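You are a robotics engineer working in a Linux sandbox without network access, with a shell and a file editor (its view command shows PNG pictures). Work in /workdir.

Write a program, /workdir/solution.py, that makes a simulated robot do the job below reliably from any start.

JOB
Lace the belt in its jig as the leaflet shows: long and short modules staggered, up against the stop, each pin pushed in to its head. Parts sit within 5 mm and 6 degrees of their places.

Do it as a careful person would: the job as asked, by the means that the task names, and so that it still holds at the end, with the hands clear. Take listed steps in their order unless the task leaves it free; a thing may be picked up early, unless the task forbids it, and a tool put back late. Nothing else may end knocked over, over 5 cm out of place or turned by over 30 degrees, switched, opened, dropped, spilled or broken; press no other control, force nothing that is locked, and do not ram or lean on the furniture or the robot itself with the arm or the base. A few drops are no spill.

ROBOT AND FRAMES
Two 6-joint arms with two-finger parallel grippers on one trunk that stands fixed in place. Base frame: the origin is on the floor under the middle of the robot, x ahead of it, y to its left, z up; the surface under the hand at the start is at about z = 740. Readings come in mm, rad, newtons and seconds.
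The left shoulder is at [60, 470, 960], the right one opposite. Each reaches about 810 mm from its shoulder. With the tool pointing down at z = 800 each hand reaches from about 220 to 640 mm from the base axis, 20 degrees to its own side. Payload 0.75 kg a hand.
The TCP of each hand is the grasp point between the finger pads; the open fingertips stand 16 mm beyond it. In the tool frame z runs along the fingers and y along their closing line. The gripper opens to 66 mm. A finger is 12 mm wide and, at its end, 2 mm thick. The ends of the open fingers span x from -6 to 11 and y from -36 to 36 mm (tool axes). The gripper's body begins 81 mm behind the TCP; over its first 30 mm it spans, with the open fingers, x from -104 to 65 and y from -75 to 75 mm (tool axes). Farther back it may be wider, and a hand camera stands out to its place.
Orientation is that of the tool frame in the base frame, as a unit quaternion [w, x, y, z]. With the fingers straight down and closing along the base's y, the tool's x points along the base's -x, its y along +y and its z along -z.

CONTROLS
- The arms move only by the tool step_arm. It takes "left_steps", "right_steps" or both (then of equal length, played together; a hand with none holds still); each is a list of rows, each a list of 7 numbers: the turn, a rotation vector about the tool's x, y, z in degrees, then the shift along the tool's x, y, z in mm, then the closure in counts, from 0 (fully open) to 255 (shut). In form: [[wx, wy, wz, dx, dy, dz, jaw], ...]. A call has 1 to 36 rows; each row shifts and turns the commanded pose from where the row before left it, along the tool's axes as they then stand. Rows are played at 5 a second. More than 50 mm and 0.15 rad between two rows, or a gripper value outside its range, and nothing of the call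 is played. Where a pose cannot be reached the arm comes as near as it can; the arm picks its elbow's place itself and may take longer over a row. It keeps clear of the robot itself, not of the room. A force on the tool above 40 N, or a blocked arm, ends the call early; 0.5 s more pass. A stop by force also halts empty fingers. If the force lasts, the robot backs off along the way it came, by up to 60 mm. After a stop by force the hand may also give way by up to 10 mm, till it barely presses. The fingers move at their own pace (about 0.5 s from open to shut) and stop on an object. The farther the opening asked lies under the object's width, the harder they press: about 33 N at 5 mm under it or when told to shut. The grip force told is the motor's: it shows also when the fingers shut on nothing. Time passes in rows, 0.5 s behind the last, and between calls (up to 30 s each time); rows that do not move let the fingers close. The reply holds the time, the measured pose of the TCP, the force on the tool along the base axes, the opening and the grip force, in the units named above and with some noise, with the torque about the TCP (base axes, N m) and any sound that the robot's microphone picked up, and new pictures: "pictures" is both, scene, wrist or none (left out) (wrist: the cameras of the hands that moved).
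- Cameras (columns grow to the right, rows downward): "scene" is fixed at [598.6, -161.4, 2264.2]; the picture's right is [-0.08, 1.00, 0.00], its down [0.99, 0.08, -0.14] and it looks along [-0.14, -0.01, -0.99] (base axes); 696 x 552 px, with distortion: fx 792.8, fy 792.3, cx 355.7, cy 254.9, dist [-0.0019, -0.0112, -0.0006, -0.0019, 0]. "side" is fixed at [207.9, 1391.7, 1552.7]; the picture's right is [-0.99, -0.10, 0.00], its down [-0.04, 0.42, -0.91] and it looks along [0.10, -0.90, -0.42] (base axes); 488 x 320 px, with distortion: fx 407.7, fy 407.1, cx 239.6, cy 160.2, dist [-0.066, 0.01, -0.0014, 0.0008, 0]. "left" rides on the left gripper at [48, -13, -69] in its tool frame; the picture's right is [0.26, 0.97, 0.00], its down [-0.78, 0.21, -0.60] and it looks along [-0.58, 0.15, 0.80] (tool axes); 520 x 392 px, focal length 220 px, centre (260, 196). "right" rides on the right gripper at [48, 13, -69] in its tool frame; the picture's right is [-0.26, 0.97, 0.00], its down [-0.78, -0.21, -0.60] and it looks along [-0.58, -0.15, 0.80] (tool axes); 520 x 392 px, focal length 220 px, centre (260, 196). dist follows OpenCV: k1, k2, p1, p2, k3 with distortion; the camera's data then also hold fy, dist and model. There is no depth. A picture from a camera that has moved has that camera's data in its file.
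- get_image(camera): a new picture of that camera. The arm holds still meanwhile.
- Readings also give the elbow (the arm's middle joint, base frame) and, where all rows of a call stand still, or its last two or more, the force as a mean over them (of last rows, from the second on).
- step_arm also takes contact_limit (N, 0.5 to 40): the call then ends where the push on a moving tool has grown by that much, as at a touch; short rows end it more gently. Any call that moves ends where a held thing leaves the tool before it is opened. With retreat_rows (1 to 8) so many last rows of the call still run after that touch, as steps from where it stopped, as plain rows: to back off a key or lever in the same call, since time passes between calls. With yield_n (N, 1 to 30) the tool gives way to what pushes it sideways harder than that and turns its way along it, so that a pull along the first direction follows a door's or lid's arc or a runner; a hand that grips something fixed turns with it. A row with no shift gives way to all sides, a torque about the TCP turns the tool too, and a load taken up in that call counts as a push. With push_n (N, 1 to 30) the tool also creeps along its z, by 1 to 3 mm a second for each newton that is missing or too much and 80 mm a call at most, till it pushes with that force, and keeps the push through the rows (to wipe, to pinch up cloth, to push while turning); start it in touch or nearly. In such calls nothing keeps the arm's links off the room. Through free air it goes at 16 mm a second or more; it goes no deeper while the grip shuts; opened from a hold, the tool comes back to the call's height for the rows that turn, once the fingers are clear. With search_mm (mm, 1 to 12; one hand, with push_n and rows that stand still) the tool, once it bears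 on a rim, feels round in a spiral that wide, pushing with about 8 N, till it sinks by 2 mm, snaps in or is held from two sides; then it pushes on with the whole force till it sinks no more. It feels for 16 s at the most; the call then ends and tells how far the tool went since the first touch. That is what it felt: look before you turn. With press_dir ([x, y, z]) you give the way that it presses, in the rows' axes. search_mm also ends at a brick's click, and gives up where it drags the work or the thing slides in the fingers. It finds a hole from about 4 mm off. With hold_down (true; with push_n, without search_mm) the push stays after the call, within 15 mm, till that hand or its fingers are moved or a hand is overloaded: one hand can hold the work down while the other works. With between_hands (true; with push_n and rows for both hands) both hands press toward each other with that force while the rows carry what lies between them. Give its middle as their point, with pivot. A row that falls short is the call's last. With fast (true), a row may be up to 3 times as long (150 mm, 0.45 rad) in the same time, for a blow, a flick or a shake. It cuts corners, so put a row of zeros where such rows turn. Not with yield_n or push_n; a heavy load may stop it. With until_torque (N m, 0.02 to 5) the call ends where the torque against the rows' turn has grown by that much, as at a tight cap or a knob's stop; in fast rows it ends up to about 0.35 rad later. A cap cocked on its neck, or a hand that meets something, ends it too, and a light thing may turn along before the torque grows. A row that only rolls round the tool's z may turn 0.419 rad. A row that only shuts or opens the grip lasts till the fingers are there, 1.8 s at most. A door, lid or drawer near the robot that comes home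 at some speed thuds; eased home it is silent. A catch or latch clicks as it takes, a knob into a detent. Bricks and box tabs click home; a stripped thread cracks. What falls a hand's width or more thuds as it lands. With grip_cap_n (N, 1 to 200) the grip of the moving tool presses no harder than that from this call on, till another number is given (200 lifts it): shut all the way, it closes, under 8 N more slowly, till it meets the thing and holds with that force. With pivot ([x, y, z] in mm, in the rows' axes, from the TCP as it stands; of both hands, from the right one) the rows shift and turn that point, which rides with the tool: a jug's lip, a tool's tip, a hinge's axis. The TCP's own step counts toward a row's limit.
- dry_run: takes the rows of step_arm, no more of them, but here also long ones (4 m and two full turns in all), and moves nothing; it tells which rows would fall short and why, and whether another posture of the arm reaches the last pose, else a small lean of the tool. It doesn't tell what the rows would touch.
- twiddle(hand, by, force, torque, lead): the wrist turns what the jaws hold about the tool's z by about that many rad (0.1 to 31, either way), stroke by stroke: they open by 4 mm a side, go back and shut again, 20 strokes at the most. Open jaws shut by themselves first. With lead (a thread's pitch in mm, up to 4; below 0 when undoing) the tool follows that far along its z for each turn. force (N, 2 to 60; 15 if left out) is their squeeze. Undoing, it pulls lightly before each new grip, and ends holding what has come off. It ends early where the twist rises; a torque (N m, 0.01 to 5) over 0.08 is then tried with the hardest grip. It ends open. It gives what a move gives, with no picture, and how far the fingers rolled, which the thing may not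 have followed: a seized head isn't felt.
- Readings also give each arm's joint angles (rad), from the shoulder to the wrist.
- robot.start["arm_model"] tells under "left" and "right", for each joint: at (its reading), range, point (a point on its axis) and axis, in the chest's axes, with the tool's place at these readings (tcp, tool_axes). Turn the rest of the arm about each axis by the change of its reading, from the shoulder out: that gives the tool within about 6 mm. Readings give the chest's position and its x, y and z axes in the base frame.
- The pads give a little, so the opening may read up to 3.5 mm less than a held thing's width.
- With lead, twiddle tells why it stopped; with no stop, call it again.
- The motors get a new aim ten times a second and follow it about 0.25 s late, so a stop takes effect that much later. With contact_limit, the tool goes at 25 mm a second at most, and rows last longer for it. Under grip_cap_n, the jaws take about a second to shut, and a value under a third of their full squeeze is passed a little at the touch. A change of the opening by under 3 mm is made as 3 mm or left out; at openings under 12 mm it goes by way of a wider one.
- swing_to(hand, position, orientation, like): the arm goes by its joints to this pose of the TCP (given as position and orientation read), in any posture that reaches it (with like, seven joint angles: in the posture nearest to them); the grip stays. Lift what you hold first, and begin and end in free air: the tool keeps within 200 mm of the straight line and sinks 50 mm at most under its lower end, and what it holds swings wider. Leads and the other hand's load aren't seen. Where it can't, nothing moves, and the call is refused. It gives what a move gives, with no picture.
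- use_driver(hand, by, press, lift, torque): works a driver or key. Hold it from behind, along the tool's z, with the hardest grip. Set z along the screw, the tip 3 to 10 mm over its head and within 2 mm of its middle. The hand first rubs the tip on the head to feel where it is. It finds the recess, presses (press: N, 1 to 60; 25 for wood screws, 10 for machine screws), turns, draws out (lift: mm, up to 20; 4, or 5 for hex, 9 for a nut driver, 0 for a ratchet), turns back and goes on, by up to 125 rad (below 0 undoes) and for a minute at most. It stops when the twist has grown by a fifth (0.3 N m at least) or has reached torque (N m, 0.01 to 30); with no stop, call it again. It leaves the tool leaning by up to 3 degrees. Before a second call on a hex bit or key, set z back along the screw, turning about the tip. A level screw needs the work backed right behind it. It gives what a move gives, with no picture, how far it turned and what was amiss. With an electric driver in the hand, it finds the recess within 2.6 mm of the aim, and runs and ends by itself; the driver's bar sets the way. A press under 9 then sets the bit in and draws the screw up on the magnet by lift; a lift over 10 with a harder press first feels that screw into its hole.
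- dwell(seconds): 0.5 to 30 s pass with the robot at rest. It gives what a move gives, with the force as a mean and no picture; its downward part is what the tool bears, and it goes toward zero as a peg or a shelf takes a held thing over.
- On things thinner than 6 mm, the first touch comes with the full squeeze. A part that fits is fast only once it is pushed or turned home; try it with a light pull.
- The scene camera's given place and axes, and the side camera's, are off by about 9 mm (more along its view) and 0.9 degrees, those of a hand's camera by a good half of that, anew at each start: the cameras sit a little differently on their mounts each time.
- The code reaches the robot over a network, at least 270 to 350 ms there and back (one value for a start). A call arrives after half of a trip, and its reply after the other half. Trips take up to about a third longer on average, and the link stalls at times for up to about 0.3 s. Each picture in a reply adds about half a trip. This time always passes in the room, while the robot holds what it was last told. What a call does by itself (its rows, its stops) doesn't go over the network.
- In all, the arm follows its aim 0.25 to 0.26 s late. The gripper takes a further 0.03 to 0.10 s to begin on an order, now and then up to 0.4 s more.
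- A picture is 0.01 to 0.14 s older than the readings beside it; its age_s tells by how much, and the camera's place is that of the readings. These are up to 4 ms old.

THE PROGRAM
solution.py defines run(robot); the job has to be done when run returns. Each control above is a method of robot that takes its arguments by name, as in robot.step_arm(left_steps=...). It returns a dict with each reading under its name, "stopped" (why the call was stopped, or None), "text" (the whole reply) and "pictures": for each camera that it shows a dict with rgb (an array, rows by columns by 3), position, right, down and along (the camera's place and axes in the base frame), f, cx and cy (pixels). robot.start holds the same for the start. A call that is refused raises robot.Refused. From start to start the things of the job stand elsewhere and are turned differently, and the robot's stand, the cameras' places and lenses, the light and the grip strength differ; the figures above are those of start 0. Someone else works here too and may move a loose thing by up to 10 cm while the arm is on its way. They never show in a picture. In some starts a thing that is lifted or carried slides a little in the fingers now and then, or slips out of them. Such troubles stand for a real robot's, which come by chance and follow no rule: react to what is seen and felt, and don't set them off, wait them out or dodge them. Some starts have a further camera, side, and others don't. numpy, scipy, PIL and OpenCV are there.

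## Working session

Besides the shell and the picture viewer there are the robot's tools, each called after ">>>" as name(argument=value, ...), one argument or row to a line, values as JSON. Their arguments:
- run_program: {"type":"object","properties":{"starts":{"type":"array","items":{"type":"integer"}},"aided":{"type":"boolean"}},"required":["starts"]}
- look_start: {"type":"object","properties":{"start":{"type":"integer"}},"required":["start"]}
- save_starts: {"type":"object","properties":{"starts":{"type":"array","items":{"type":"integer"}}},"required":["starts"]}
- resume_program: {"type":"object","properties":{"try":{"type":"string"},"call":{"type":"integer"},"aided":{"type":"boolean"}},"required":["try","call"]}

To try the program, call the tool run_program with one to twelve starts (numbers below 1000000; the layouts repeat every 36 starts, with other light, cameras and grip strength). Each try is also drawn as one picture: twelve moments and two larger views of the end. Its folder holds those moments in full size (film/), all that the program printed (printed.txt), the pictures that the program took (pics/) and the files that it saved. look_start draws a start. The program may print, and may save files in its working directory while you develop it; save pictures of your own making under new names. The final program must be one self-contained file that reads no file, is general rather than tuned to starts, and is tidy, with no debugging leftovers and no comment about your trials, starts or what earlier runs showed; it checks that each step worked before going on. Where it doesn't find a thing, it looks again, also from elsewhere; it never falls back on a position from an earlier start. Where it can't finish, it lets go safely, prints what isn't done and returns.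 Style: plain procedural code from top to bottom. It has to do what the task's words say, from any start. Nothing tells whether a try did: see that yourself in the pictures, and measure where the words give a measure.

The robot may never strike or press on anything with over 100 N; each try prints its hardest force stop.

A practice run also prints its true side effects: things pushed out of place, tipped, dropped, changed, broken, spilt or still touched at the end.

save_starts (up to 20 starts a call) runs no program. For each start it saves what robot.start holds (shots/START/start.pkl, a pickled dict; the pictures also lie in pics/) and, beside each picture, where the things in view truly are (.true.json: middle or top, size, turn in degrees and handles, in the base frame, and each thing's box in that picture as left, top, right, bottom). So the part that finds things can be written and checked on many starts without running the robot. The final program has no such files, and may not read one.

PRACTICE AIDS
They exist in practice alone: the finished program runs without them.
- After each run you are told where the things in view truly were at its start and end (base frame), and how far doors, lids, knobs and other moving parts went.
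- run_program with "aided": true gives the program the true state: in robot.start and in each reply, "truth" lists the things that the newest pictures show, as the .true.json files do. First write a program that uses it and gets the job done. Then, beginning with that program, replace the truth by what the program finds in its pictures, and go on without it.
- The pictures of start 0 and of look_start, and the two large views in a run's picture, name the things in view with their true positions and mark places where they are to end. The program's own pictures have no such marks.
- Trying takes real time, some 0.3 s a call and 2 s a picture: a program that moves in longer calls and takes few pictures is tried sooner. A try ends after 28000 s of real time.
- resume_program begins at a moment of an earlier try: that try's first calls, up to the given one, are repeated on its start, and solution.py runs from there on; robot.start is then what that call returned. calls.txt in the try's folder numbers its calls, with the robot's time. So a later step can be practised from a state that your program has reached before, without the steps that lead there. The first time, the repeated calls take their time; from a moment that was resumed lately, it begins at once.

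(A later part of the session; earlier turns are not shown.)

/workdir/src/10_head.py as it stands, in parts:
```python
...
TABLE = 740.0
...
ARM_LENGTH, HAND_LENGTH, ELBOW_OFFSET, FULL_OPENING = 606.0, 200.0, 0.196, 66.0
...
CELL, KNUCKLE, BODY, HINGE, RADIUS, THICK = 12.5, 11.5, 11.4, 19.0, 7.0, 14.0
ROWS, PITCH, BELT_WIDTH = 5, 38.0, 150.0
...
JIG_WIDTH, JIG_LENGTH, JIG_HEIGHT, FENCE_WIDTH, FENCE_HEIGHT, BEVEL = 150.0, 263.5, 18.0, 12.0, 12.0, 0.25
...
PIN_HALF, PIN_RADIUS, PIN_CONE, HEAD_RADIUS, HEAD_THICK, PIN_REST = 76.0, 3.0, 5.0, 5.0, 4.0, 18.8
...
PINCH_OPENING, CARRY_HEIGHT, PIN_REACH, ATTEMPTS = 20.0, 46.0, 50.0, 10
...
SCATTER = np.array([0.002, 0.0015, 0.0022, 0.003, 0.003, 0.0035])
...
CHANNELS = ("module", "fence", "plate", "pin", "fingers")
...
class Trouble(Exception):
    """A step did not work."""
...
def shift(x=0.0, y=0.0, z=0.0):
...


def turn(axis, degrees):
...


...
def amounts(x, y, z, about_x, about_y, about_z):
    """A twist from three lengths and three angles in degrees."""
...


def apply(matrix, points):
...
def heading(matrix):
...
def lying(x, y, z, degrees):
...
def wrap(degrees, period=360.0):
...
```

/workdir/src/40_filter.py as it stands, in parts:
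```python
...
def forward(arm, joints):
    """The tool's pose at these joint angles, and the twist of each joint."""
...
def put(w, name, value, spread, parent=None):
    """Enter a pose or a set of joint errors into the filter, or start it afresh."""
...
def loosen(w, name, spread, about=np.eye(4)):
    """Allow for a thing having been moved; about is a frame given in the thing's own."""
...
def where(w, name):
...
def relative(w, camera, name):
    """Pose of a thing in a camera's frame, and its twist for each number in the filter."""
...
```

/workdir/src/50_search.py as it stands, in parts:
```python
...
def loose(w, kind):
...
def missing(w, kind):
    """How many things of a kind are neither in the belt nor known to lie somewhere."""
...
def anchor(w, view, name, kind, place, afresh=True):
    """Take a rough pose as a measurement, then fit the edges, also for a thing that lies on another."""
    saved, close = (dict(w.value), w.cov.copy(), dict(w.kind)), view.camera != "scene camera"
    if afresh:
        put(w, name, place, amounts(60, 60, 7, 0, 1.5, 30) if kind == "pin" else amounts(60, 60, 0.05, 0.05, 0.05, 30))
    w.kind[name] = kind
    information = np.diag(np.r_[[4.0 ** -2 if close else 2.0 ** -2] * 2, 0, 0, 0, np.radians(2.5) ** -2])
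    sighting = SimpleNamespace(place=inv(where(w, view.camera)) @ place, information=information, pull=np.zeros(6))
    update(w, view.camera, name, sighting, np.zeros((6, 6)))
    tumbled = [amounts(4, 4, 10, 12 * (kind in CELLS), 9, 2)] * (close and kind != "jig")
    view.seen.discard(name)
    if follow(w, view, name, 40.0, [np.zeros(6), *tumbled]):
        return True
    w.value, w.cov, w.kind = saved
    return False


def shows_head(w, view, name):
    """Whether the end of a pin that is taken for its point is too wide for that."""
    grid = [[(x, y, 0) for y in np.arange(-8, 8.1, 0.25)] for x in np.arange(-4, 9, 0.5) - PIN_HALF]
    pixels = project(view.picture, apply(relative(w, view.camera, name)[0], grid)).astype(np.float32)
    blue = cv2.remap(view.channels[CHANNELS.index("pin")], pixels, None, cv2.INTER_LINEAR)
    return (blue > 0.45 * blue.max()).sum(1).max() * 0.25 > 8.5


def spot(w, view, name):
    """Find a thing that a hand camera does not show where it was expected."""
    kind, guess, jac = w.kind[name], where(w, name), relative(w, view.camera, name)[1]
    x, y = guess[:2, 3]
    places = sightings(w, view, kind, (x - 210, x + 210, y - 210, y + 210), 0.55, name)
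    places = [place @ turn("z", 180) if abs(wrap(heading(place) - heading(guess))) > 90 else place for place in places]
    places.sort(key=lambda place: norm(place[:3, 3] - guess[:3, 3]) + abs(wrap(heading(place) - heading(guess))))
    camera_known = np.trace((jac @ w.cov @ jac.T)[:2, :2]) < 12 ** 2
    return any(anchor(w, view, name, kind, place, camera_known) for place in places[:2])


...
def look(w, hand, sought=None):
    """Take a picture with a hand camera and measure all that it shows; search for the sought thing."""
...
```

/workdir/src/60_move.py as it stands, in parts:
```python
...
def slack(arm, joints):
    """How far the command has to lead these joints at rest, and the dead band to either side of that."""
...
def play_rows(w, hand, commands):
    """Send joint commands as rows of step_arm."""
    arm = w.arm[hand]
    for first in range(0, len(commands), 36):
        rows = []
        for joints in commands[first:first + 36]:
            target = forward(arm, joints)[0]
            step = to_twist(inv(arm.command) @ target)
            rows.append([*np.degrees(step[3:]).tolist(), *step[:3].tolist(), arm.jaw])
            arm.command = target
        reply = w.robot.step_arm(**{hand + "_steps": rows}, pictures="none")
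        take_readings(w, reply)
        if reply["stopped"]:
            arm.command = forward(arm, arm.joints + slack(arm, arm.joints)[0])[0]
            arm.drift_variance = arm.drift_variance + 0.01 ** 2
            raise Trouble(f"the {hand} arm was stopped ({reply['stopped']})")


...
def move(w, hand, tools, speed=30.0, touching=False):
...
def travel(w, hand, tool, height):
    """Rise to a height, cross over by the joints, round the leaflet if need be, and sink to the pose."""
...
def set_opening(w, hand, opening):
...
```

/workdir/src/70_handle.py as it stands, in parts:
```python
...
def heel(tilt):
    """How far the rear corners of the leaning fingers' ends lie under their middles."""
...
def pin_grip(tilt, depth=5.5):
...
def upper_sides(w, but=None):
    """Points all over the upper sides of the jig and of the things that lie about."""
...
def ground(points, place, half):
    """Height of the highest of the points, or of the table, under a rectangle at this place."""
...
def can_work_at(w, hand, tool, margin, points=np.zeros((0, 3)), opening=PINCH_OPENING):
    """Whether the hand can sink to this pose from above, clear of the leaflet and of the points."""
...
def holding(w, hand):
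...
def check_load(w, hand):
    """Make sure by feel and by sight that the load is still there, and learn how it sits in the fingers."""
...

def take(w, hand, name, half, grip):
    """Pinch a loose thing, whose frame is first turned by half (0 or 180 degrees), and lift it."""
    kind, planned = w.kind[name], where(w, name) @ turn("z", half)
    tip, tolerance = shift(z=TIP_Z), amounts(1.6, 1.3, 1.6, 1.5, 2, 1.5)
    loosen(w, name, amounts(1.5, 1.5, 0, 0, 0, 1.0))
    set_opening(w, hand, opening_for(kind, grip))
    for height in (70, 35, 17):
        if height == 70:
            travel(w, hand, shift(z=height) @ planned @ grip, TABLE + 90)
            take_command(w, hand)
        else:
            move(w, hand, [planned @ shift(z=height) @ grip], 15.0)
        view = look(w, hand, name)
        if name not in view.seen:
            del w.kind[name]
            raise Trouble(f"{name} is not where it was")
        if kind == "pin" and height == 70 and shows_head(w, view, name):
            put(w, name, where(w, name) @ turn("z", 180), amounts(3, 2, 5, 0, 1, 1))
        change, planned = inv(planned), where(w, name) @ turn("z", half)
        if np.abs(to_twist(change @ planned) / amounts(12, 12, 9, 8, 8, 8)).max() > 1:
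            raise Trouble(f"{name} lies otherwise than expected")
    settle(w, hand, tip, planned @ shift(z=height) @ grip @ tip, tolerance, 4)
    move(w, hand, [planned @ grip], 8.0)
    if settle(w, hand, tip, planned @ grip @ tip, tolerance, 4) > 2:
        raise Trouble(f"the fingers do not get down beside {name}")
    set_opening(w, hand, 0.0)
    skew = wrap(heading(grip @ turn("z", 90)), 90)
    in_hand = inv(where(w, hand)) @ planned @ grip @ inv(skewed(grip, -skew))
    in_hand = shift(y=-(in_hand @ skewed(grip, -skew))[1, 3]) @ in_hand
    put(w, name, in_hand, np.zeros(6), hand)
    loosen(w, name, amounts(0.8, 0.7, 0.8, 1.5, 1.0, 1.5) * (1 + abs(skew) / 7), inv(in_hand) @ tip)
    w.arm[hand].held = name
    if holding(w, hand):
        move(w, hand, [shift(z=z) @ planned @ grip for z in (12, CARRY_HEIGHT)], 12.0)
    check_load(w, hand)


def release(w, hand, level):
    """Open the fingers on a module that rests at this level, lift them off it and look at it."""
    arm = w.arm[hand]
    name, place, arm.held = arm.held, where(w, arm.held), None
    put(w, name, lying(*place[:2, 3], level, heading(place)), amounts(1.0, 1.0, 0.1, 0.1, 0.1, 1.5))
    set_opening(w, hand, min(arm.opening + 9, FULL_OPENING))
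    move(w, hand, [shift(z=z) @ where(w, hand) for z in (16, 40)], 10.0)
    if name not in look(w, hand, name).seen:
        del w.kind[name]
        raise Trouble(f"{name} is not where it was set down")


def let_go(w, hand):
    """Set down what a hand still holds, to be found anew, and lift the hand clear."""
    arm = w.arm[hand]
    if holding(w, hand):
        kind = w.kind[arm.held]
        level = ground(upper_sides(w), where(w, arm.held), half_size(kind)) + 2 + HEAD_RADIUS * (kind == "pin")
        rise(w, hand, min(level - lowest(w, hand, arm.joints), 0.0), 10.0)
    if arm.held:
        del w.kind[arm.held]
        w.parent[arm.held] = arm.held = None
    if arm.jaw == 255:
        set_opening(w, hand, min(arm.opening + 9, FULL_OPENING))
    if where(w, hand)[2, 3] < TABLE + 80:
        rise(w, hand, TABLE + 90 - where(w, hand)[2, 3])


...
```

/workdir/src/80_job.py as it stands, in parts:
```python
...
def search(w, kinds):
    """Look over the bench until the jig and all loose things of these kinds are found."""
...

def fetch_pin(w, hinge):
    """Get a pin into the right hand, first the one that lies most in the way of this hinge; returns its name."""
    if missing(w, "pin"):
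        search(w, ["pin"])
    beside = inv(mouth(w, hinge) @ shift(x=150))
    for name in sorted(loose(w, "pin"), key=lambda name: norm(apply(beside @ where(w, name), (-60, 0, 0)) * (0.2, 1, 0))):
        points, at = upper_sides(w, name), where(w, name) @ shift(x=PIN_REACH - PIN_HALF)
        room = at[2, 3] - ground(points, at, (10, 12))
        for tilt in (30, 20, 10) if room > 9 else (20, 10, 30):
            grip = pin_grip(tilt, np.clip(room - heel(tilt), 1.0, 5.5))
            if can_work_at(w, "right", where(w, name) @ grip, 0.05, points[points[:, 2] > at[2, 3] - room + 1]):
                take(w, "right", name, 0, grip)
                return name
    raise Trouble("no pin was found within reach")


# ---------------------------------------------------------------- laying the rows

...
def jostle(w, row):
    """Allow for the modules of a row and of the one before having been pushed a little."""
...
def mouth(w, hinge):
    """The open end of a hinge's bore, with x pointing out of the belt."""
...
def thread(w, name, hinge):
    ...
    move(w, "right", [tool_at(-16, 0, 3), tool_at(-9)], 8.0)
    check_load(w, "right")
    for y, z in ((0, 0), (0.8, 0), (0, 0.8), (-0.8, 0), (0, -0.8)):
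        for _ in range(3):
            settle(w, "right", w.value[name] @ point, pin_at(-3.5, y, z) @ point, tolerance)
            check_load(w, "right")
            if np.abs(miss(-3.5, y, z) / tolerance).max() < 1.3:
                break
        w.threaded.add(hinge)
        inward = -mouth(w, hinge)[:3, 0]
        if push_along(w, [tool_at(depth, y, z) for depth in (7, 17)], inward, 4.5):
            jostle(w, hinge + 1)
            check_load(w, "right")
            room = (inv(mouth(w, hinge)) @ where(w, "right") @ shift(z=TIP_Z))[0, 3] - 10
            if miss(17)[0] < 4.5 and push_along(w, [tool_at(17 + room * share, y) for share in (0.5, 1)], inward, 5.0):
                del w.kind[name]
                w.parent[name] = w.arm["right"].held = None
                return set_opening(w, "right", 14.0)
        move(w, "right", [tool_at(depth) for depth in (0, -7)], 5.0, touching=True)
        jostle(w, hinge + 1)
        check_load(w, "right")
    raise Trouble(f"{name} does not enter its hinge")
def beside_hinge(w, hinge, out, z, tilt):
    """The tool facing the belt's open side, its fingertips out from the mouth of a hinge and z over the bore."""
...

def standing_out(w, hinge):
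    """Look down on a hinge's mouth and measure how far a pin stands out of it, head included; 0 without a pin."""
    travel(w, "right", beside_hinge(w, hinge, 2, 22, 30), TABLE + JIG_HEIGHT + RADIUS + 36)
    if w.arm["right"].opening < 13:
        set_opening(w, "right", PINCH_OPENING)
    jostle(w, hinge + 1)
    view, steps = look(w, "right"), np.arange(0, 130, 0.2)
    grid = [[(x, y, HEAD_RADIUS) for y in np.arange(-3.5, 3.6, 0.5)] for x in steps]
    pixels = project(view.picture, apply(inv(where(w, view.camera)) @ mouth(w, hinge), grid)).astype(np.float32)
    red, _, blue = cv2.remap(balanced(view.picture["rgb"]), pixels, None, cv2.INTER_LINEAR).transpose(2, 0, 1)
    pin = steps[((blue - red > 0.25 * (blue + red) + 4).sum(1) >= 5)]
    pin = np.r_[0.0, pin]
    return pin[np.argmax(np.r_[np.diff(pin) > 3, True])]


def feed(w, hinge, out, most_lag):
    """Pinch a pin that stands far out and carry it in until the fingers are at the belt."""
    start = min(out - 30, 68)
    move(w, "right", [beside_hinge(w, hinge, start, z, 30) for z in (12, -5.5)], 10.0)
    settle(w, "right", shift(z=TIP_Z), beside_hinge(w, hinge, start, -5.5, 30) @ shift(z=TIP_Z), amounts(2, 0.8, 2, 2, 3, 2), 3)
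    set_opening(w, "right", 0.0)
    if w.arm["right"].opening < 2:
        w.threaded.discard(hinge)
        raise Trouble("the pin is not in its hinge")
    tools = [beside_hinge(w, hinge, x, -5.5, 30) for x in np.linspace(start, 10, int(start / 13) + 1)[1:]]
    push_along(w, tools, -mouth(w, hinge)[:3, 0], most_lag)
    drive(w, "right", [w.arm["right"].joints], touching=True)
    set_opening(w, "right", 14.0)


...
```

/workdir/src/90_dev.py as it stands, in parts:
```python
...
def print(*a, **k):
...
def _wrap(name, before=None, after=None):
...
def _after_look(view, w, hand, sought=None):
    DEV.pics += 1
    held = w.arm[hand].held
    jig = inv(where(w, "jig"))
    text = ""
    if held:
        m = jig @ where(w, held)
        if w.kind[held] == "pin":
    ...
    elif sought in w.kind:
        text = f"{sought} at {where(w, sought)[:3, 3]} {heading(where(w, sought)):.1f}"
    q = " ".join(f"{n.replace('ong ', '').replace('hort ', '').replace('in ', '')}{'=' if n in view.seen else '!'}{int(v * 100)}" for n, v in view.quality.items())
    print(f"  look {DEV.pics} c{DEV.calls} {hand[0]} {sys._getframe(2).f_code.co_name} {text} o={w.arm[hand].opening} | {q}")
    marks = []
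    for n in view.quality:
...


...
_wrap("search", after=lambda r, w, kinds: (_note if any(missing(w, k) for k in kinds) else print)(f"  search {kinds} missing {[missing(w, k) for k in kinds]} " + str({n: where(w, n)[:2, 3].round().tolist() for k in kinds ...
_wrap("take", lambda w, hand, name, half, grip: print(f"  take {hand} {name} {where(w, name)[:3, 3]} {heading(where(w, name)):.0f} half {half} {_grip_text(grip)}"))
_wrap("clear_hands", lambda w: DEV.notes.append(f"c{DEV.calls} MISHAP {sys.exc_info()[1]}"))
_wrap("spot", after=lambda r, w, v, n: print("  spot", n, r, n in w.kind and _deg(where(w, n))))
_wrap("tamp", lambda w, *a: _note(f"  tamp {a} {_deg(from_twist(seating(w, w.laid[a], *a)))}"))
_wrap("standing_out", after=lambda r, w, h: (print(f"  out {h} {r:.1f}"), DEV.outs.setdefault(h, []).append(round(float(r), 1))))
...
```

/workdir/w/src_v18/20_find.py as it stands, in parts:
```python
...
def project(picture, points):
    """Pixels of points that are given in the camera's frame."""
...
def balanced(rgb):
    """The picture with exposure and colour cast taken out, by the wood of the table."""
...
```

```bash
cd /workdir && sed -n '/look 134 c536/,$p' runs/020_start19/log.txt | grep -v "r tamp\|r take\|l take" | cut -c1-200 | head -130; python w/show.py 020_start19 51,52,67,68,126,127,128,134 1.3 100,420,0,392 raw
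```

```text
  look 134 c536 r standing_out  o=20.0 | jig=96 s5=95 s2=85 l5=97 l4=95 l1=96
  out 1 23.8
  LAG 19.9 to go
  look 135 c544 r standing_out  o=20.0 | jig=96 s5=98 s2=89 l5=96 l4=94
  out 1 13.4
  LAG 18.5 to go
  look 136 c551 r standing_out  o=20.0 | jig=95 s5=97 s2=86 l5=94 l4=94 l1=95
  out 1 12.8
  tamp (2, 0) [-0.2  0.4  0.3 -0.1  0.  -0.1]
  tamp (2, 1) [ 3.9 -3.6  0.2 -0.1  0.1 12.4]
  look 141 c570 r standing_out  o=20.0 | jig=98 s5=96 s2=88 l5=98 l4=96 l1=96
  out 1 23.6
  LAG 20.2 to go
  look 142 c579 r standing_out  o=20.0 | jig=91 s5=98 s2=92 l5=96 l4=96
  out 1 10.8
  LAG 15.6 to go
  look 143 c586 r standing_out  o=20.0 | jig=96 s5=97 s2=84 l5=95 l4=96 l1=96
  out 1 10.8
  tamp (2, 0) [-0.5 -0.1  0.3 -0.1 -0.  -0.6]
  tamp (2, 1) [ 5.3 -4.3  0.2 -0.1  0.1 14.9]
  look 148 c606 r standing_out  o=20.0 | jig=95 s5=97 s2=84 l5=98 l4=95 l1=96
  out 1 16.8
  LAG 17.1 to go
  look 149 c614 r standing_out  o=20.0 | jig=96 s5=98 s2=85 l5=97 l4=94
  out 1 11.2
  LAG 17.6 to go
  look 150 c622 r standing_out  o=20.0 | jig=96 s5=98 s2=86 l5=99 l4=96 l1=96
  out 1 9.4
  LAG 16.7 to go
  look 151 c629 r standing_out  o=20.0 | jig=96 s5=97 s2=86 l5=94 l4=96
  out 1 10.0
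Mishap: pin 2 is not in to its head.
== pin (1,) call 630 t=1554.6 cpu=67
  look 152 c632 r standing_out  o=20.0 | jig=93 s5=98 s2=88 l5=97 l4=96
  out 1 9.8
  LAG 12.5 to go
  look 153 c640 r standing_out  o=20.0 | jig=96 s5=97 s2=86 l5=99 l4=96 l1=96
  out 1 7.6
  LAG 10.3 to go
  look 154 c650 r standing_out  o=20.0 | jig=95 s5=100 s2=85 l5=96 l4=95 l1=96
  out 1 5.6
  LAG 10.8 to go
  look 155 c657 r standing_out  o=20.0 | jig=95 s5=98 s2=88 l5=94 l4=94
  out 1 5.0
   belt 0L[-1.2  0.3 -0. ] 0R[-1.7  0.2  0.3] 1L[-0.9  0.5  0. ] 1R[-1.9  0.7 -0. ] 2L[-1.2  0.8 -0. ] 2R[ 8.1 -6.1 24.5]
== lay (3, 0) call 657 t=0 cpu=68
  take left short 1 [ 343.8  233.3  740. ] -92 half 180 tip [  6.2 -21.3   3.5] tilt 10 close 0
  look 159 c670 l check_load short 1 in jig [-328.  -168.2   28.6   -0.     3.5  175.9] hand [22.  -5.9 22. ] o=10.6 | s1=92
  look 160 c672 l check_load short 1 in jig [-191.9 -233.1    5.8    0.5    2.5 -151.5] hand [21.5 -5.9 22.2] o=10.6 | s1=92 l2=96 l3=100
  look 161 c676 l release short 1 at [ 281.3   99.9  740. ] 120.2 o=19.6 | s1=91 l2=96 l3=98
  take right short 1 [ 281.3   99.9  740. ] 120 half 180 tip [  6.2 -21.3   3.5] tilt 10 close 0
  look 165 c691 r check_load short 1 in jig [-195.7 -235.1   23.7   -0.7   -0.3   29. ] hand [19.1 -6.2 23.9] o=10.4 | s1=94 l2=99
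  look 166 c693 r check_load short 1 in jig [  28.1 -177.1   29.5    0.5    0.1    0.6] hand [19.1 -6.2 23.8] o=10.4 | s1=95 jig=97
  look 167 c695 r check_load short 1 in jig [  27.9 -161.4    3.7   -0.    -0.1   -0.3] hand [19.  -6.2 23.8] o=10.4 | s1=97 jig=100
  look 168 c699 r check_load short 1 in jig [  25.  -138.1    0.6    0.1   -0.1   -0.1] hand [19.1 -6.2 23.8] o=10.4 | s1=88 l4=100
  look 169 c703 r release short 1 at [ 382.2 -118.9  758. ] -88.8 o=19.6 | s1=92 jig=98 l4=98 s5=92
   belt 0L[-1.2  0.3 -0. ] 0R[-1.7  0.2  0.3] 1L[-0.9  0.5  0. ] 1R[-1.9  0.8 -0. ] 2L[-0.4  1.4 -0.1] 2R[ 8.4 -6.  25.5] 3L[-0.   1.8 -0.1]
== lay (3, 1) call 703 t=0 cpu=72
  take left long 2 [ 263.4  218.9  740. ] -103 half 180 tip [  6.2 -21.3   3.5] tilt 10 close 0
  look 173 c717 l check_load long 2 in jig [-316.  -248.5   27.7   -0.3    0.1  165.2] hand [21.3 -6.3 23.2] o=10.4 | l2=98 l3=100
  look 174 c719 l check_load long 2 in jig [-218.9 -275.     4.9   -0.1   -0.  -121.3] hand [21.4 -6.3 23.2] o=10.4 | l2=94
  look 175 c723 l release long 2 at [ 241.7  118.1  740. ] 150.0 o=19.6 | l2=99
  take right long 2 [ 241.7  118.1  740. ] 150 half 180 tip [  6.2 -21.3   3.5] tilt 10 close 0
  look 179 c742 r check_load long 2 in jig [-208.9 -274.4   16.3   -0.1   -1.1   58.6] hand [19.4 -6.1 26.4] o=10.4 | l2=95
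  look 180 c744 r check_load long 2 in jig [ 117.6 -179.5   26.8    0.1   -0.6    0.6] hand [19.4 -6.2 26.5] o=10.4 | l2=99 jig=100 s1=91
  look 181 c746 r check_load long 2 in jig [ 114.5 -166.6    2.2   -0.2   -0.2   -0.2] hand [19.4 -6.2 26.5] o=10.4 | l2=100 jig=92 s1=89
  look 182 c755 r check_load long 2 in jig [ 110.6 -150.9    0.2   -0.1    0.     2.2] hand [19.3 -6.8 26. ] o=10.6 | l2=100 l4=93 s1=88
  look 183 c760 r check_load long 2 in jig [ 110.  -151.5    0.2   -0.3   -0.4    1. ] hand [19.4 -6.9 25.6] o=10.6 | l2=98 l4=90 s1=91
  look 184 c764 r check_load long 2 in jig [ 108.7 -151.8    0.3   -0.5   -0.5    0.9] hand [19.5 -6.9 25.2] o=10.6 | l2=99 l4=88 s1=91
  look 185 c768 r check_load long 2 in jig [ 108.7 -151.5    0.5   -0.5   -0.6    1.1] hand [19.5 -6.8 24.9] o=10.6 | l2=98 l4=92 s1=92
  look 186 c775 r check_load long 2 in jig [ 109.3 -151.3    0.3   -0.4   -0.6    1.1] hand [19.6 -6.9 24.6] o=10.6 | l2=97 l4=92 s1=93
  look 187 c779 r check_load long 2 in jig [ 108.1 -151.3    0.2   -0.3   -0.6    1.1] hand [19.6 -6.9 24.3] o=10.6 | l2=98 l4=95 s1=90
  look 188 c786 r check_load long 2 in jig [ 107.8 -151.4    0.2   -0.3   -0.4    1.1] hand [19.6 -6.9 24. ] o=10.6 | l2=96 l4=95 s1=92
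  look 189 c796 r check_load long 2 in jig [ 107.2 -151.3    0.2   -0.2   -0.5    0.9] hand [19.7 -6.9 23.7] o=10.6 | l2=99 l4=100 s1=93
Mishap: long 2 does not slide into its place.
== lay (3, 1) call 800 t=1941.3 cpu=76
  search ['long'] missing [0] {'long 2': [361.0, -203.0], 'long 3': [448.0, 201.0]}
  take right long 2 [ 361.5 -202.9  758. ] -90 half 0 tip [  6.2 -21.3   3.5] tilt 10 close 0
  look 193 c817 r check_load long 2 in jig [ 108.1 -161.1   44.4   -0.3    0.1   -0.3] hand [19.1 -6.4 23.2] o=10.6 | l2=100 jig=100 l4=95 s1=83
  look 194 c819 r check_load long 2 in jig [ 117.5 -180.4   27.5    0.    -0.1   -0.2] hand [19.1 -6.3 23.2] o=10.6 | l2=100 jig=100 s1=95
  look 195 c821 r check_load long 2 in jig [ 110.8 -164.6    4.    -0.2    0.2    0.2] hand [19.1 -6.3 23.2] o=10.6 | l2=100 s1=89
  look 196 c826 r check_load long 2 in jig [ 108.1 -150.9    0.3   -0.1   -0.1    2. ] hand [19.  -6.8 22.8] o=10.6 | l2=100 l4=95 s1=89
  look 197 c830 r check_load long 2 in jig [ 108.7 -151.1    0.3   -0.2   -0.5    1.3] hand [19.1 -6.9 22.3] o=10.8 | l2=97 l4=90 s1=89
  look 198 c836 r check_load long 2 in jig [ 108.2 -151.3    0.4   -0.3   -0.4    0.9] hand [19.2 -6.9 22. ] o=10.8 | l2=99 l4=92 s1=92
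  look 199 c841 r check_load long 2 in jig [ 108.4 -150.8    0.4   -0.1   -0.8    1.3] hand [19.3 -7.  21.5] o=10.8 | l2=95 l4=92 s1=91
  look 200 c850 r check_load long 2 in jig [ 108.  -151.6    0.3   -0.5   -0.6    0.7] hand [19.3 -6.9 21.1] o=10.8 | l2=97 l4=89 s1=91
  look 201 c855 r check_load long 2 in jig [ 108.4 -151.5    0.3   -0.5   -0.8    0.9] hand [19.5 -6.8 20.8] o=10.8 | l2=95 l4=86 s1=89
  look 202 c860 r check_load long 2 in jig [ 108.3 -151.3    0.4   -0.5   -0.8    0.9] hand [19.7 -6.8 20.5] o=10.8 | l2=94 l4=89 s1=88
  look 203 c870 r check_load long 2 in jig [ 107.4 -151.4    0.5   -0.4   -0.7    0.7] hand [19.9 -6.8 20.2] o=10.8 | l2=96 l4=89 s1=90
Mishap: long 2 does not slide into its place.
== lay (3, 1) call 874 t=2099.1 cpu=81
  search ['long'] missing [0] {'long 2': [367.0, -202.0], 'long 3': [448.0, 201.0]}
  take right long 2 [ 366.6 -201.6  758. ] -90 half 0 tip [  6.2 -21.3   3.5] tilt 10 close 0
  look 207 c890 r check_load long 2 in jig [ 106.7 -157.9   45.5   -0.4    0.    -1.4] hand [19.7 -6.2 23.3] o=10.6 | l2=97 jig=100 s5=87 l4=100 s1=83
  look 208 c892 r check_load long 2 in jig [ 110.3 -177.8   28.8    0.3   -0.    -0.1] hand [19.7 -6.2 23.3] o=10.6 | l2=99 jig=100 s1=90
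  look 209 c894 r check_load long 2 in jig [ 106.5 -163.3    2.5   -0.3    0.    -0.4] hand [19.7 -6.2 23.3] o=10.6 | l2=98 jig=88 s1=88
  look 210 c902 r check_load long 2 in jig [ 101.9 -139.8    0.4    0.4    0.7    0.8] hand [19.6 -6.6 23. ] o=10.6 | l2=99 s5=73 l4=90 s1=89
  look 211 c906 r release long 2 at [ 379.6 -202.   758. ] -88.4 o=19.6 | l2=97 jig=100 s5=58 l4!93 s1!2
Mishap: long 2 did not stay in its place.
== lay (3, 1) call 907 t=2174.3 cpu=85
  take right long 2 [ 379.6 -202.   758. ] -88 half 0 tip [  6.2 -21.3   3.5] tilt 10 close 0
  look 215 c919 r check_load long 2 in jig [ 107.6 -144.8   44.8   -0.5   -0.1    0.2] hand [18.9 -6.2 23.5] o=10.6 | l2=97 jig=100 l4=97 s1!15
  look 216 c921 r check_load long 2 in jig [ 122.2 -185.3   27.8    0.1    0.    -0.3] hand [18.9 -6.3 23.5] o=10.6 | l2=99 jig=97 s1!6
  look 217 c923 r check_load long 2 in jig [ 116.2 -168.3    3.2   -0.     0.2    0.1] hand [18.9 -6.2 23.5] o=10.6 | l2=100 jig=88 s1=90
  look 218 c929 r check_load long 2 in jig [ 110.  -151.4    0.2   -0.1   -0.     0.9] hand [18.9 -6.2 23.5] o=10.6 | l2=100 s5=73 l4=95 s1=94
  look 219 c934 r check_load long 2 in jig [ 109.6 -151.8    0.1   -0.4   -0.2    0.3] hand [19.  -6.1 23.4] o=10.6 | l2=100 l4=89 s1=97
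  look 220 c943 r check_load long 2 in jig [ 110.3 -151.5    0.1   -0.2   -0.4    0.2] hand [19.  -6.1 23.2] o=10.6 | l2=100 s5=73 l4=93 s1=97
  look 221 c945 r check_load long 2 in jig [ 110.2 -151.6    0.1   -0.3   -0.3    0.2] hand [19.1 -6.1 23.2] o=10.6 | l2=100 s5=73 l4=90 s1=97
  look 222 c947 r check_load long 2 in jig [ 110.2 -151.6    0.1   -0.6   -0.3    0.3] hand [19.1 -6.1 23.1] o=10.6 | l2=99 s5=68 l4=90 s1=95
  look 223 c956 r check_load long 2 in jig [ 110.6 -151.4    0.3    0.1   -0.2    0.2] hand [19.2 -6.1 23. ] o=10.6 | l2=98 s5=59 l4=91 s1=96
  look 224 c958 r check_load long 2 in jig [ 110.5 -151.4    0.2   -0.3   -0.5    0.2] hand [19.3 -6.1 22.9] o=10.6 | l2=98 s5=51 l4=92 s1=96
  look 225 c960 r check_load long 2 in jig [ 110.5 -151.2    0.2   -0.6   -0.5    0.3] hand [19.3 -6.1 22.7] o=10.6 | l2=97 s5=57 l4=95 s1=96
  look 226 c965 r check_load long 2 in jig [ 110.6 -151.3    0.3    0.2   -0.2    0.2] hand [19.3 -6.2 22.7] o=10.6 | l2=100 s5=53 l4=90 s1=96
  look 227 c967 r check_load long 2 in jig [ 110.3 -151.3    0.1   -0.3   -0.     0.1] hand [19.4 -6.2 22.7] o=10.6 | l2=99 s5!43 l4=92 s1=97
  look 228 c969 r check_load long 2 in jig [ 110.2 -151.3    0.    -0.4   -0.2    0.3] hand [19.4 -6.2 22.5] o=10.6 | l2=98 s5!42 l4=95 s1=97
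  look 229 c973 r check_load long 2 in jig [ 110.9 -151.7    0.2   -0.    -0.     0.2] hand [19.4 -6.2 22.6] o=10.6 | l2=97 s5=73 l4=92 s1=97
  look 230 c975 r check_load long 2 in jig [ 110.6 -151.5    0.1   -0.3   -0.2    0.2] hand [19.5 -6.2 22.4] o=10.6 | l2=95 s5=75 l4=92 s1=96
  look 231 c977 r check_load long 2 in jig [ 110.6 -151.4    0.1   -0.4   -0.4    0.2] hand [19.5 -6.1 22.2] o=10.6 | l2=94 s5=67 l4=95 s1=97
  look 232 c982 r check_load long 2 in jig [ 110.7 -151.5    0.2   -0.1   -0.1    0.1] hand [19.6 -6.2 22.1] o=10.6 | l2=96 s5=65 l4=95 s1=96
  look 233 c984 r check_load long 2 in jig [ 110.6 -151.4    0.1   -0.2   -0.2    0.2] hand [19.6 -6.2 22. ] o=10.6 | l2=97 s5=54 l4=97 s1=96
  look 234 c986 r check_load long 2 in jig [ 110.6 -151.3    0.1   -0.3   -0.3    0.2] hand [19.7 -6.2 21.8] o=10.6 | l2=95 s5=54 l4=100 s1=97
  look 235 c992 r check_load long 2 in jig [ 110.3 -151.6    0.3    0.    -0.2    0.4] hand [19.8 -6.2 21.7] o=10.6 | l2=95 s5!42 l4=90 s1=96
  look 236 c994 r check_load long 2 in jig [ 110.  -151.5    0.2   -0.    -0.3    0.5] hand [19.8 -6.3 21.5] o=10.6 | l2=95 s5!46 l4=92 s1=94
  look 237 c996 r check_load long 2 in jig [ 110.  -151.4    0.2   -0.2   -0.2    0.4] hand [19.8 -6.3 21.4] o=10.6 | l2=95 s5=53 l4=100 s1=94
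Mishap: long 2 does not slide into its place.
== lay (3, 1) call 1000 t=2345.6 cpu=90
  search ['long'] missing [0] {'long 2': [448.0, 201.0], 'long 3': [355.0, -207.0]}
  take right long 3 [ 354.7 -207.2  758. ] -89 half 0 tip [  6.2 -21.3   3.5] tilt 10 close 0
  look 241 c1016 r check_load long 3 in jig [ 111.9 -168.2   46.1   -0.3    0.1    0.7] hand [20.1 -6.3 22.8] o=10.6 | l3=97 jig=96 l4=100 s1=100
  look 242 c1018 r check_load long 3 in jig [ 121.3 -193.    28.8    0.1   -0.1    0. ] hand [20.1 -6.3 22.8] o=10.6 | l3=100 jig=94 s1=94
```

View /workdir/w/a.png

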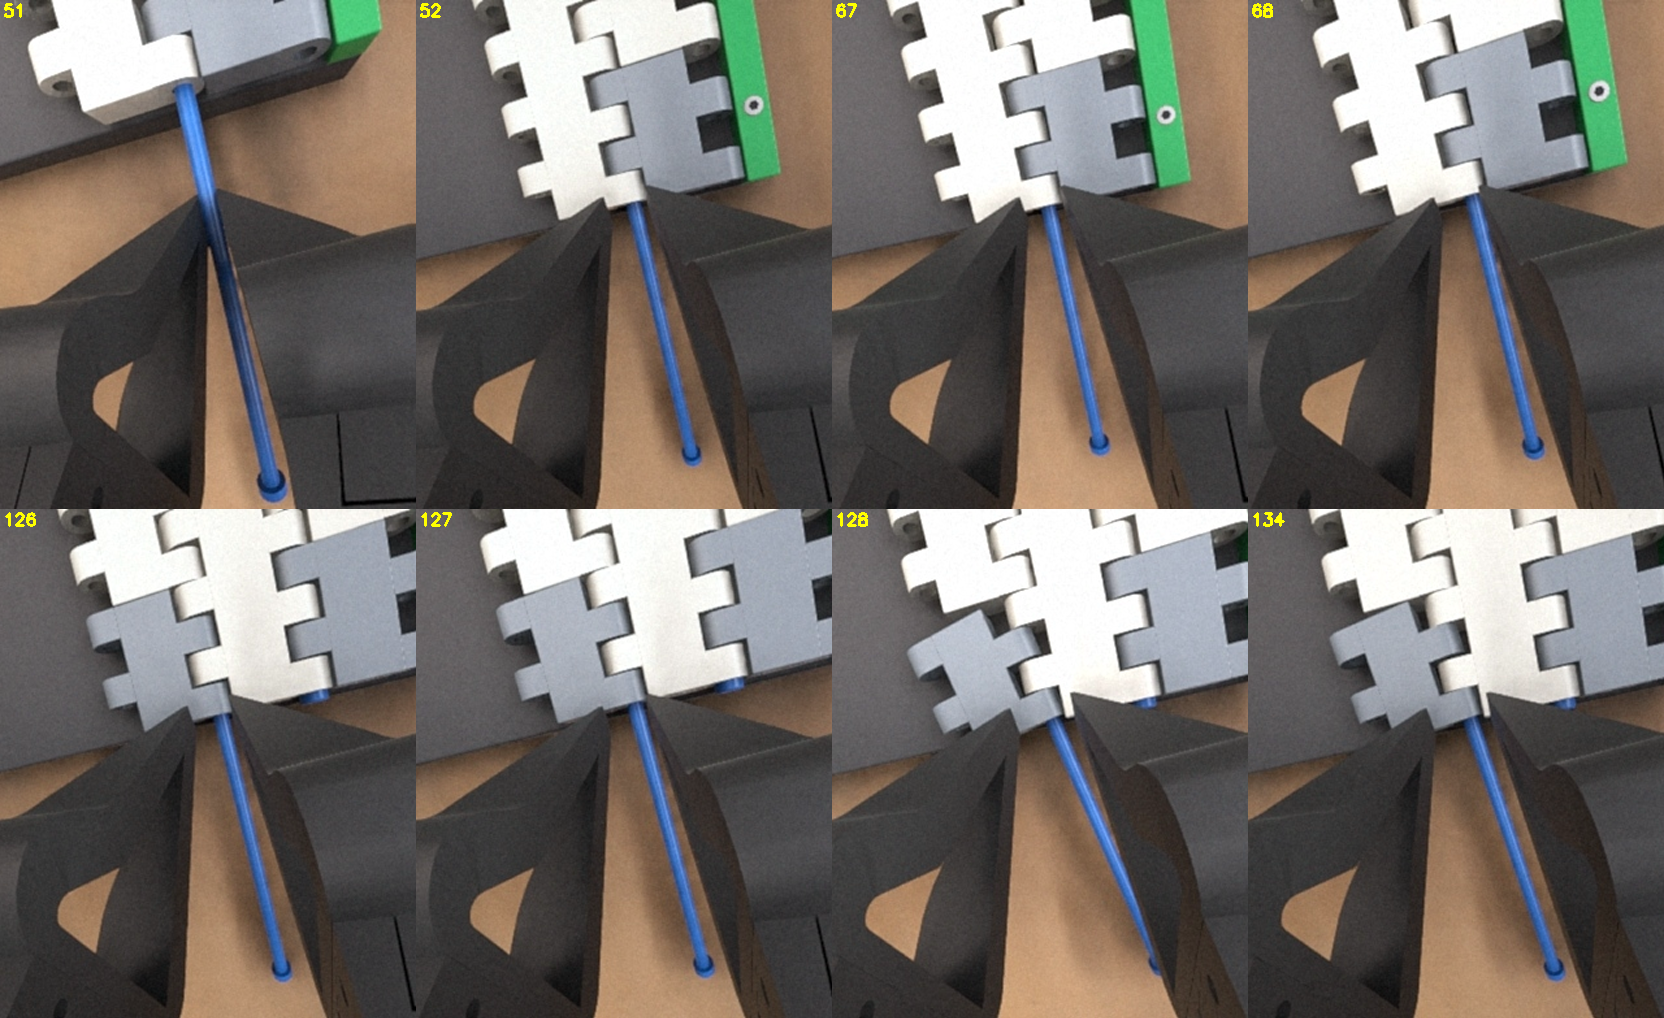

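```bash
cd /workdir && python - <<'EOF'
import re
def sub(f,a,b,n=1):
    s=open(f).read(); assert s.count(a)>=1,(f,a); open(f,'w').write(s.replace(a,b) if n==0 else s.replace(a,b,n))
sub('src/60_move.py','''            arm.command = forward(arm, arm.joints + slack(arm, arm.joints)[0])[0]
            arm.drift_variance = arm.drift_variance + 0.01 ** 2
''','''            arm.command = forward(arm, arm.joints)[0]
            arm.drift, arm.drift_variance = np.zeros(6), SCATTER ** 2 + 0.003 ** 2
''')
sub('src/50_search.py','amounts(60, 60, 7, 0, 1.5, 30) if kind','amounts(60, 60, 9, 0, 4, 30) if kind')
s=open('src/50_search.py').read()
a=s.index('def shows_head'); b=s.index('def spot')
s=s[:a]+'''def end_width(w, view, name, end):
    """How wide the picture shows a pin at its point (end = -1) or at its head (end = 1)."""
    grid = [[(end * (PIN_HALF - x), y, 0) for y in np.arange(-8, 8.1, 0.25)] for x in np.arange(-4, 12, 0.5)]
    pixels = project(view.picture, apply(relative(w, view.camera, name)[0], grid)).astype(np.float32)
    blue = cv2.remap(view.channels[CHANNELS.index("pin")], pixels, None, cv2.INTER_LINEAR)
    return (blue > max(0.45 * blue.max(), 30)).sum(1).max() * 0.25


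'''+s[b:]
open('src/50_search.py','w').write(s)
sub('src/70_handle.py','''        if kind == "pin" and height == 70 and shows_head(w, view, name):
            put(w, name, where(w, name) @ turn("z", 180), amounts(3, 2, 5, 0, 1, 1))
''','')
sub('src/70_handle.py','''        view = look(w, hand, name)
        if name not in view.seen:
            del w.kind[name]
            raise Trouble(f"{name} is not where it was")
''','''        locate(w, hand, name)
''')
sub('src/70_handle.py','''def take(w, hand, name, half, grip):''','''def locate(w, hand, name):
    """Measure a loose thing with a hand camera, or forget it if that does not show it; returns the view."""
    view = look(w, hand, name)
    if name not in view.seen:
        del w.kind[name]
        raise Trouble(f"{name} is not where it was")
    return view


def draw_out(w, hand):
    """If the hand holds a pin whose point sticks in the belt, draw it back along itself."""
    name = w.arm[hand].held
    if w.kind[name] == "pin":
        x, y, z = apply(inv(where(w, "jig")) @ where(w, name), (-PIN_HALF, 0, 0))
        if 0 < x < BELT_WIDTH + 3 and -PITCH * len(w.laid) / 2 < y < 0 < z < THICK:
            move(w, hand, [where(w, name) @ shift(x=BELT_WIDTH + 10 - x) @ inv(w.value[name])], 6.0, touching=True)


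def take(w, hand, name, half, grip):''')
sub('src/70_handle.py','''    loosen(w, name, amounts(0.8, 0.7, 0.8, 1.5, 1.0, 1.5) * (1 + abs(skew) / 7), inv(in_hand) @ tip)
    w.arm[hand].held = name
    if holding(w, hand):
        move(w, hand, [shift(z=z) @ planned @ grip for z in (12, CARRY_HEIGHT)], 12.0)
''','''    doubt = amounts(1.2, 0.3, 1.5, 1, 1.5, 1) if kind == "pin" else amounts(0.8, 0.7, 0.8, 1.5, 1.0, 1.5)
    loosen(w, name, doubt * (1 + abs(skew) / 7), inv(in_hand) @ tip)
    w.arm[hand].held = name
    if holding(w, hand):
        draw_out(w, hand)
        move(w, hand, [shift(z=z) @ where(w, hand) for z in (12, CARRY_HEIGHT)], 12.0)
''')
sub('src/70_handle.py','''    if name not in look(w, hand, name).seen:
        del w.kind[name]
        raise Trouble(f"{name} is not where it was set down")
''','''    locate(w, hand, name)
''')
sub('src/70_handle.py','''        kind = w.kind[arm.held]
        level =''','''        draw_out(w, hand)
        kind = w.kind[arm.held]
        level =''')
s=open('src/80_job.py').read()
a=s.index('def fetch_pin'); b=s.index('# ---------------------------------------------------------------- laying')
s=s[:a]+'''def size_up(w, name):
    """Look at a loose pin from both sides, for its height, its slope and the end that has the head."""
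    set_opening(w, "right", FULL_OPENING)
    loosen(w, name, amounts(2, 2, 1, 0, 0.5, 1.0))
    widths = np.zeros(2)
    for aside, half in product((-35, 35), (0, 180)):
        place = lying(*where(w, name)[:3, 3], heading(where(w, name)))
        tool = place @ shift(0, aside, 65) @ turn("z", half) @ pin_grip(30)
        if abs(wrap(heading(inv(where(w, "jig")) @ place) + half)) <= 90 and can_work_at(w, "right", tool, 0.02):
            travel(w, "right", tool, TABLE + 90)
            view = locate(w, "right", name)
            widths = np.maximum(widths, [end_width(w, view, name, end) for end in (-1, 1)])
    if widths[0] > max(widths[1], 8.3) or 4 < widths[1] < 7.7 > widths[0] and widths[0] < 4:
        put(w, name, where(w, name) @ turn("z", 180), amounts(3, 2, 2, 0, 1, 1))


def fetch_pin(w, hinge):
    """Get a pin into the right hand, first the one that lies most in the way of this hinge; returns its name."""
    if missing(w, "pin"):
        search(w, ["pin"])
    beside = inv(mouth(w, hinge) @ shift(x=150))
    for name in sorted(loose(w, "pin"), key=lambda name: norm(apply(beside @ where(w, name), (-60, 0, 0)) * (0.2, 1, 0))):
        size_up(w, name)
        points, at = upper_sides(w, name), where(w, name) @ shift(x=PIN_REACH - PIN_HALF)
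        room = at[2, 3] - ground(points, at, (10, 12))
        for tilt in (30, 20, 10) if room > 9 else (20, 10, 30):
            grip = pin_grip(tilt, np.clip(room - heel(tilt), 1.0, 5.5))
            if can_work_at(w, "right", where(w, name) @ grip, 0.05, points[points[:, 2] > at[2, 3] - room + 1]):
                take(w, "right", name, 0, grip, (35, 17))
                return name
    raise Trouble("no pin was found within reach")


'''+s[b:]
open('src/80_job.py','w').write(s)
sub('src/80_job.py','''    if widths[0] > max(widths[1], 8.3) or 4 < widths[1] < 7.7 > widths[0] and widths[0] < 4:
''','''    if widths[0] > max(widths[1], 8.3) or widths[0] < 4 < widths[1] < 7.7:
''')
sub('src/70_handle.py','def take(w, hand, name, half, grip):','def take(w, hand, name, half, grip, heights=(70, 35, 17)):')
sub('src/70_handle.py','''    for height in (70, 35, 17):
        if height == 70:
''','''    for height in heights:
        if height == heights[0]:
''')
sub('src/80_job.py','''        w.threaded.add(hinge)
        inward''','''        inward''')
sub('src/80_job.py','''            jostle(w, hinge + 1)
            check_load(w, "right")
            room =''','''            jostle(w, hinge + 1)
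            look(w, "right")
            room =''')
sub('src/80_job.py','''                del w.kind[name]
                w.parent[name] = w.arm["right"].held = None
''','''                w.threaded.add(hinge)
                del w.kind[name]
                w.parent[name] = w.arm["right"].held = None
''')
s=open('src/80_job.py').read()
a=s.index('def standing_out'); b=s.index('def feed')
s=s[:a]+'''def standing_out(w, hinge):
    """Look down on a hinge's mouth and measure how far a pin stands out of it, head included; 0 without a pin."""
    travel(w, "right", beside_hinge(w, hinge, 2, 22, 30), TABLE + JIG_HEIGHT + RADIUS + 36)
    set_opening(w, "right", 2 * PINCH_OPENING)
    jostle(w, hinge + 1)
    view = look(w, "right")
    x, y = np.mgrid[0:130:0.2, -20:20:0.5]
    grid = np.stack([x, y, np.full_like(x, HEAD_RADIUS)], -1)
    pixels = project(view.picture, apply(inv(where(w, view.camera)) @ mouth(w, hinge), grid)).astype(np.float32)
    red, _, blue = cv2.remap(balanced(view.picture["rgb"]), pixels, None, cv2.INTER_LINEAR).transpose(2, 0, 1)
    pin = (blue - red > 0.25 * (blue + red) + 4) & (np.abs(y) < 3.6 + 0.12 * x)
    along = np.r_[0.0, x[pin.sum(1) >= 5, 0]]
    return along[np.argmax(np.r_[np.diff(along) > 3, True])]


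'''+s[b:]
open('src/80_job.py','w').write(s)
sub('src/80_job.py','''    start = min(out - 30, 68)
''','''    start = min(out - 30, 68)
    set_opening(w, "right", PINCH_OPENING)
''')
sub('src/90_dev.py','lambda w, hand, name, half, grip: print(f"  take','lambda w, hand, name, half, grip, *a: print(f"  take')
sub('src/90_dev.py','{sys._getframe(2).f_code.co_name}','{sys._getframe(2).f_code.co_name}/{sys._getframe(3).f_code.co_name}')
sub('src/90_dev.py','''{heading(where(w, sought)):.1f}"''','''{heading(where(w, sought)):.1f} slope {np.degrees(np.arcsin(where(w, sought)[2, 0])):.1f}"''')
sub('src/90_dev.py','''_wrap("tamp",''','''_wrap("end_width", after=lambda r, w, v, n, e: print(f"  width {n} {e} {r}"))
_wrap("tamp",''')
EOF
./build.sh ''
```

```text
1730 solution.py
```

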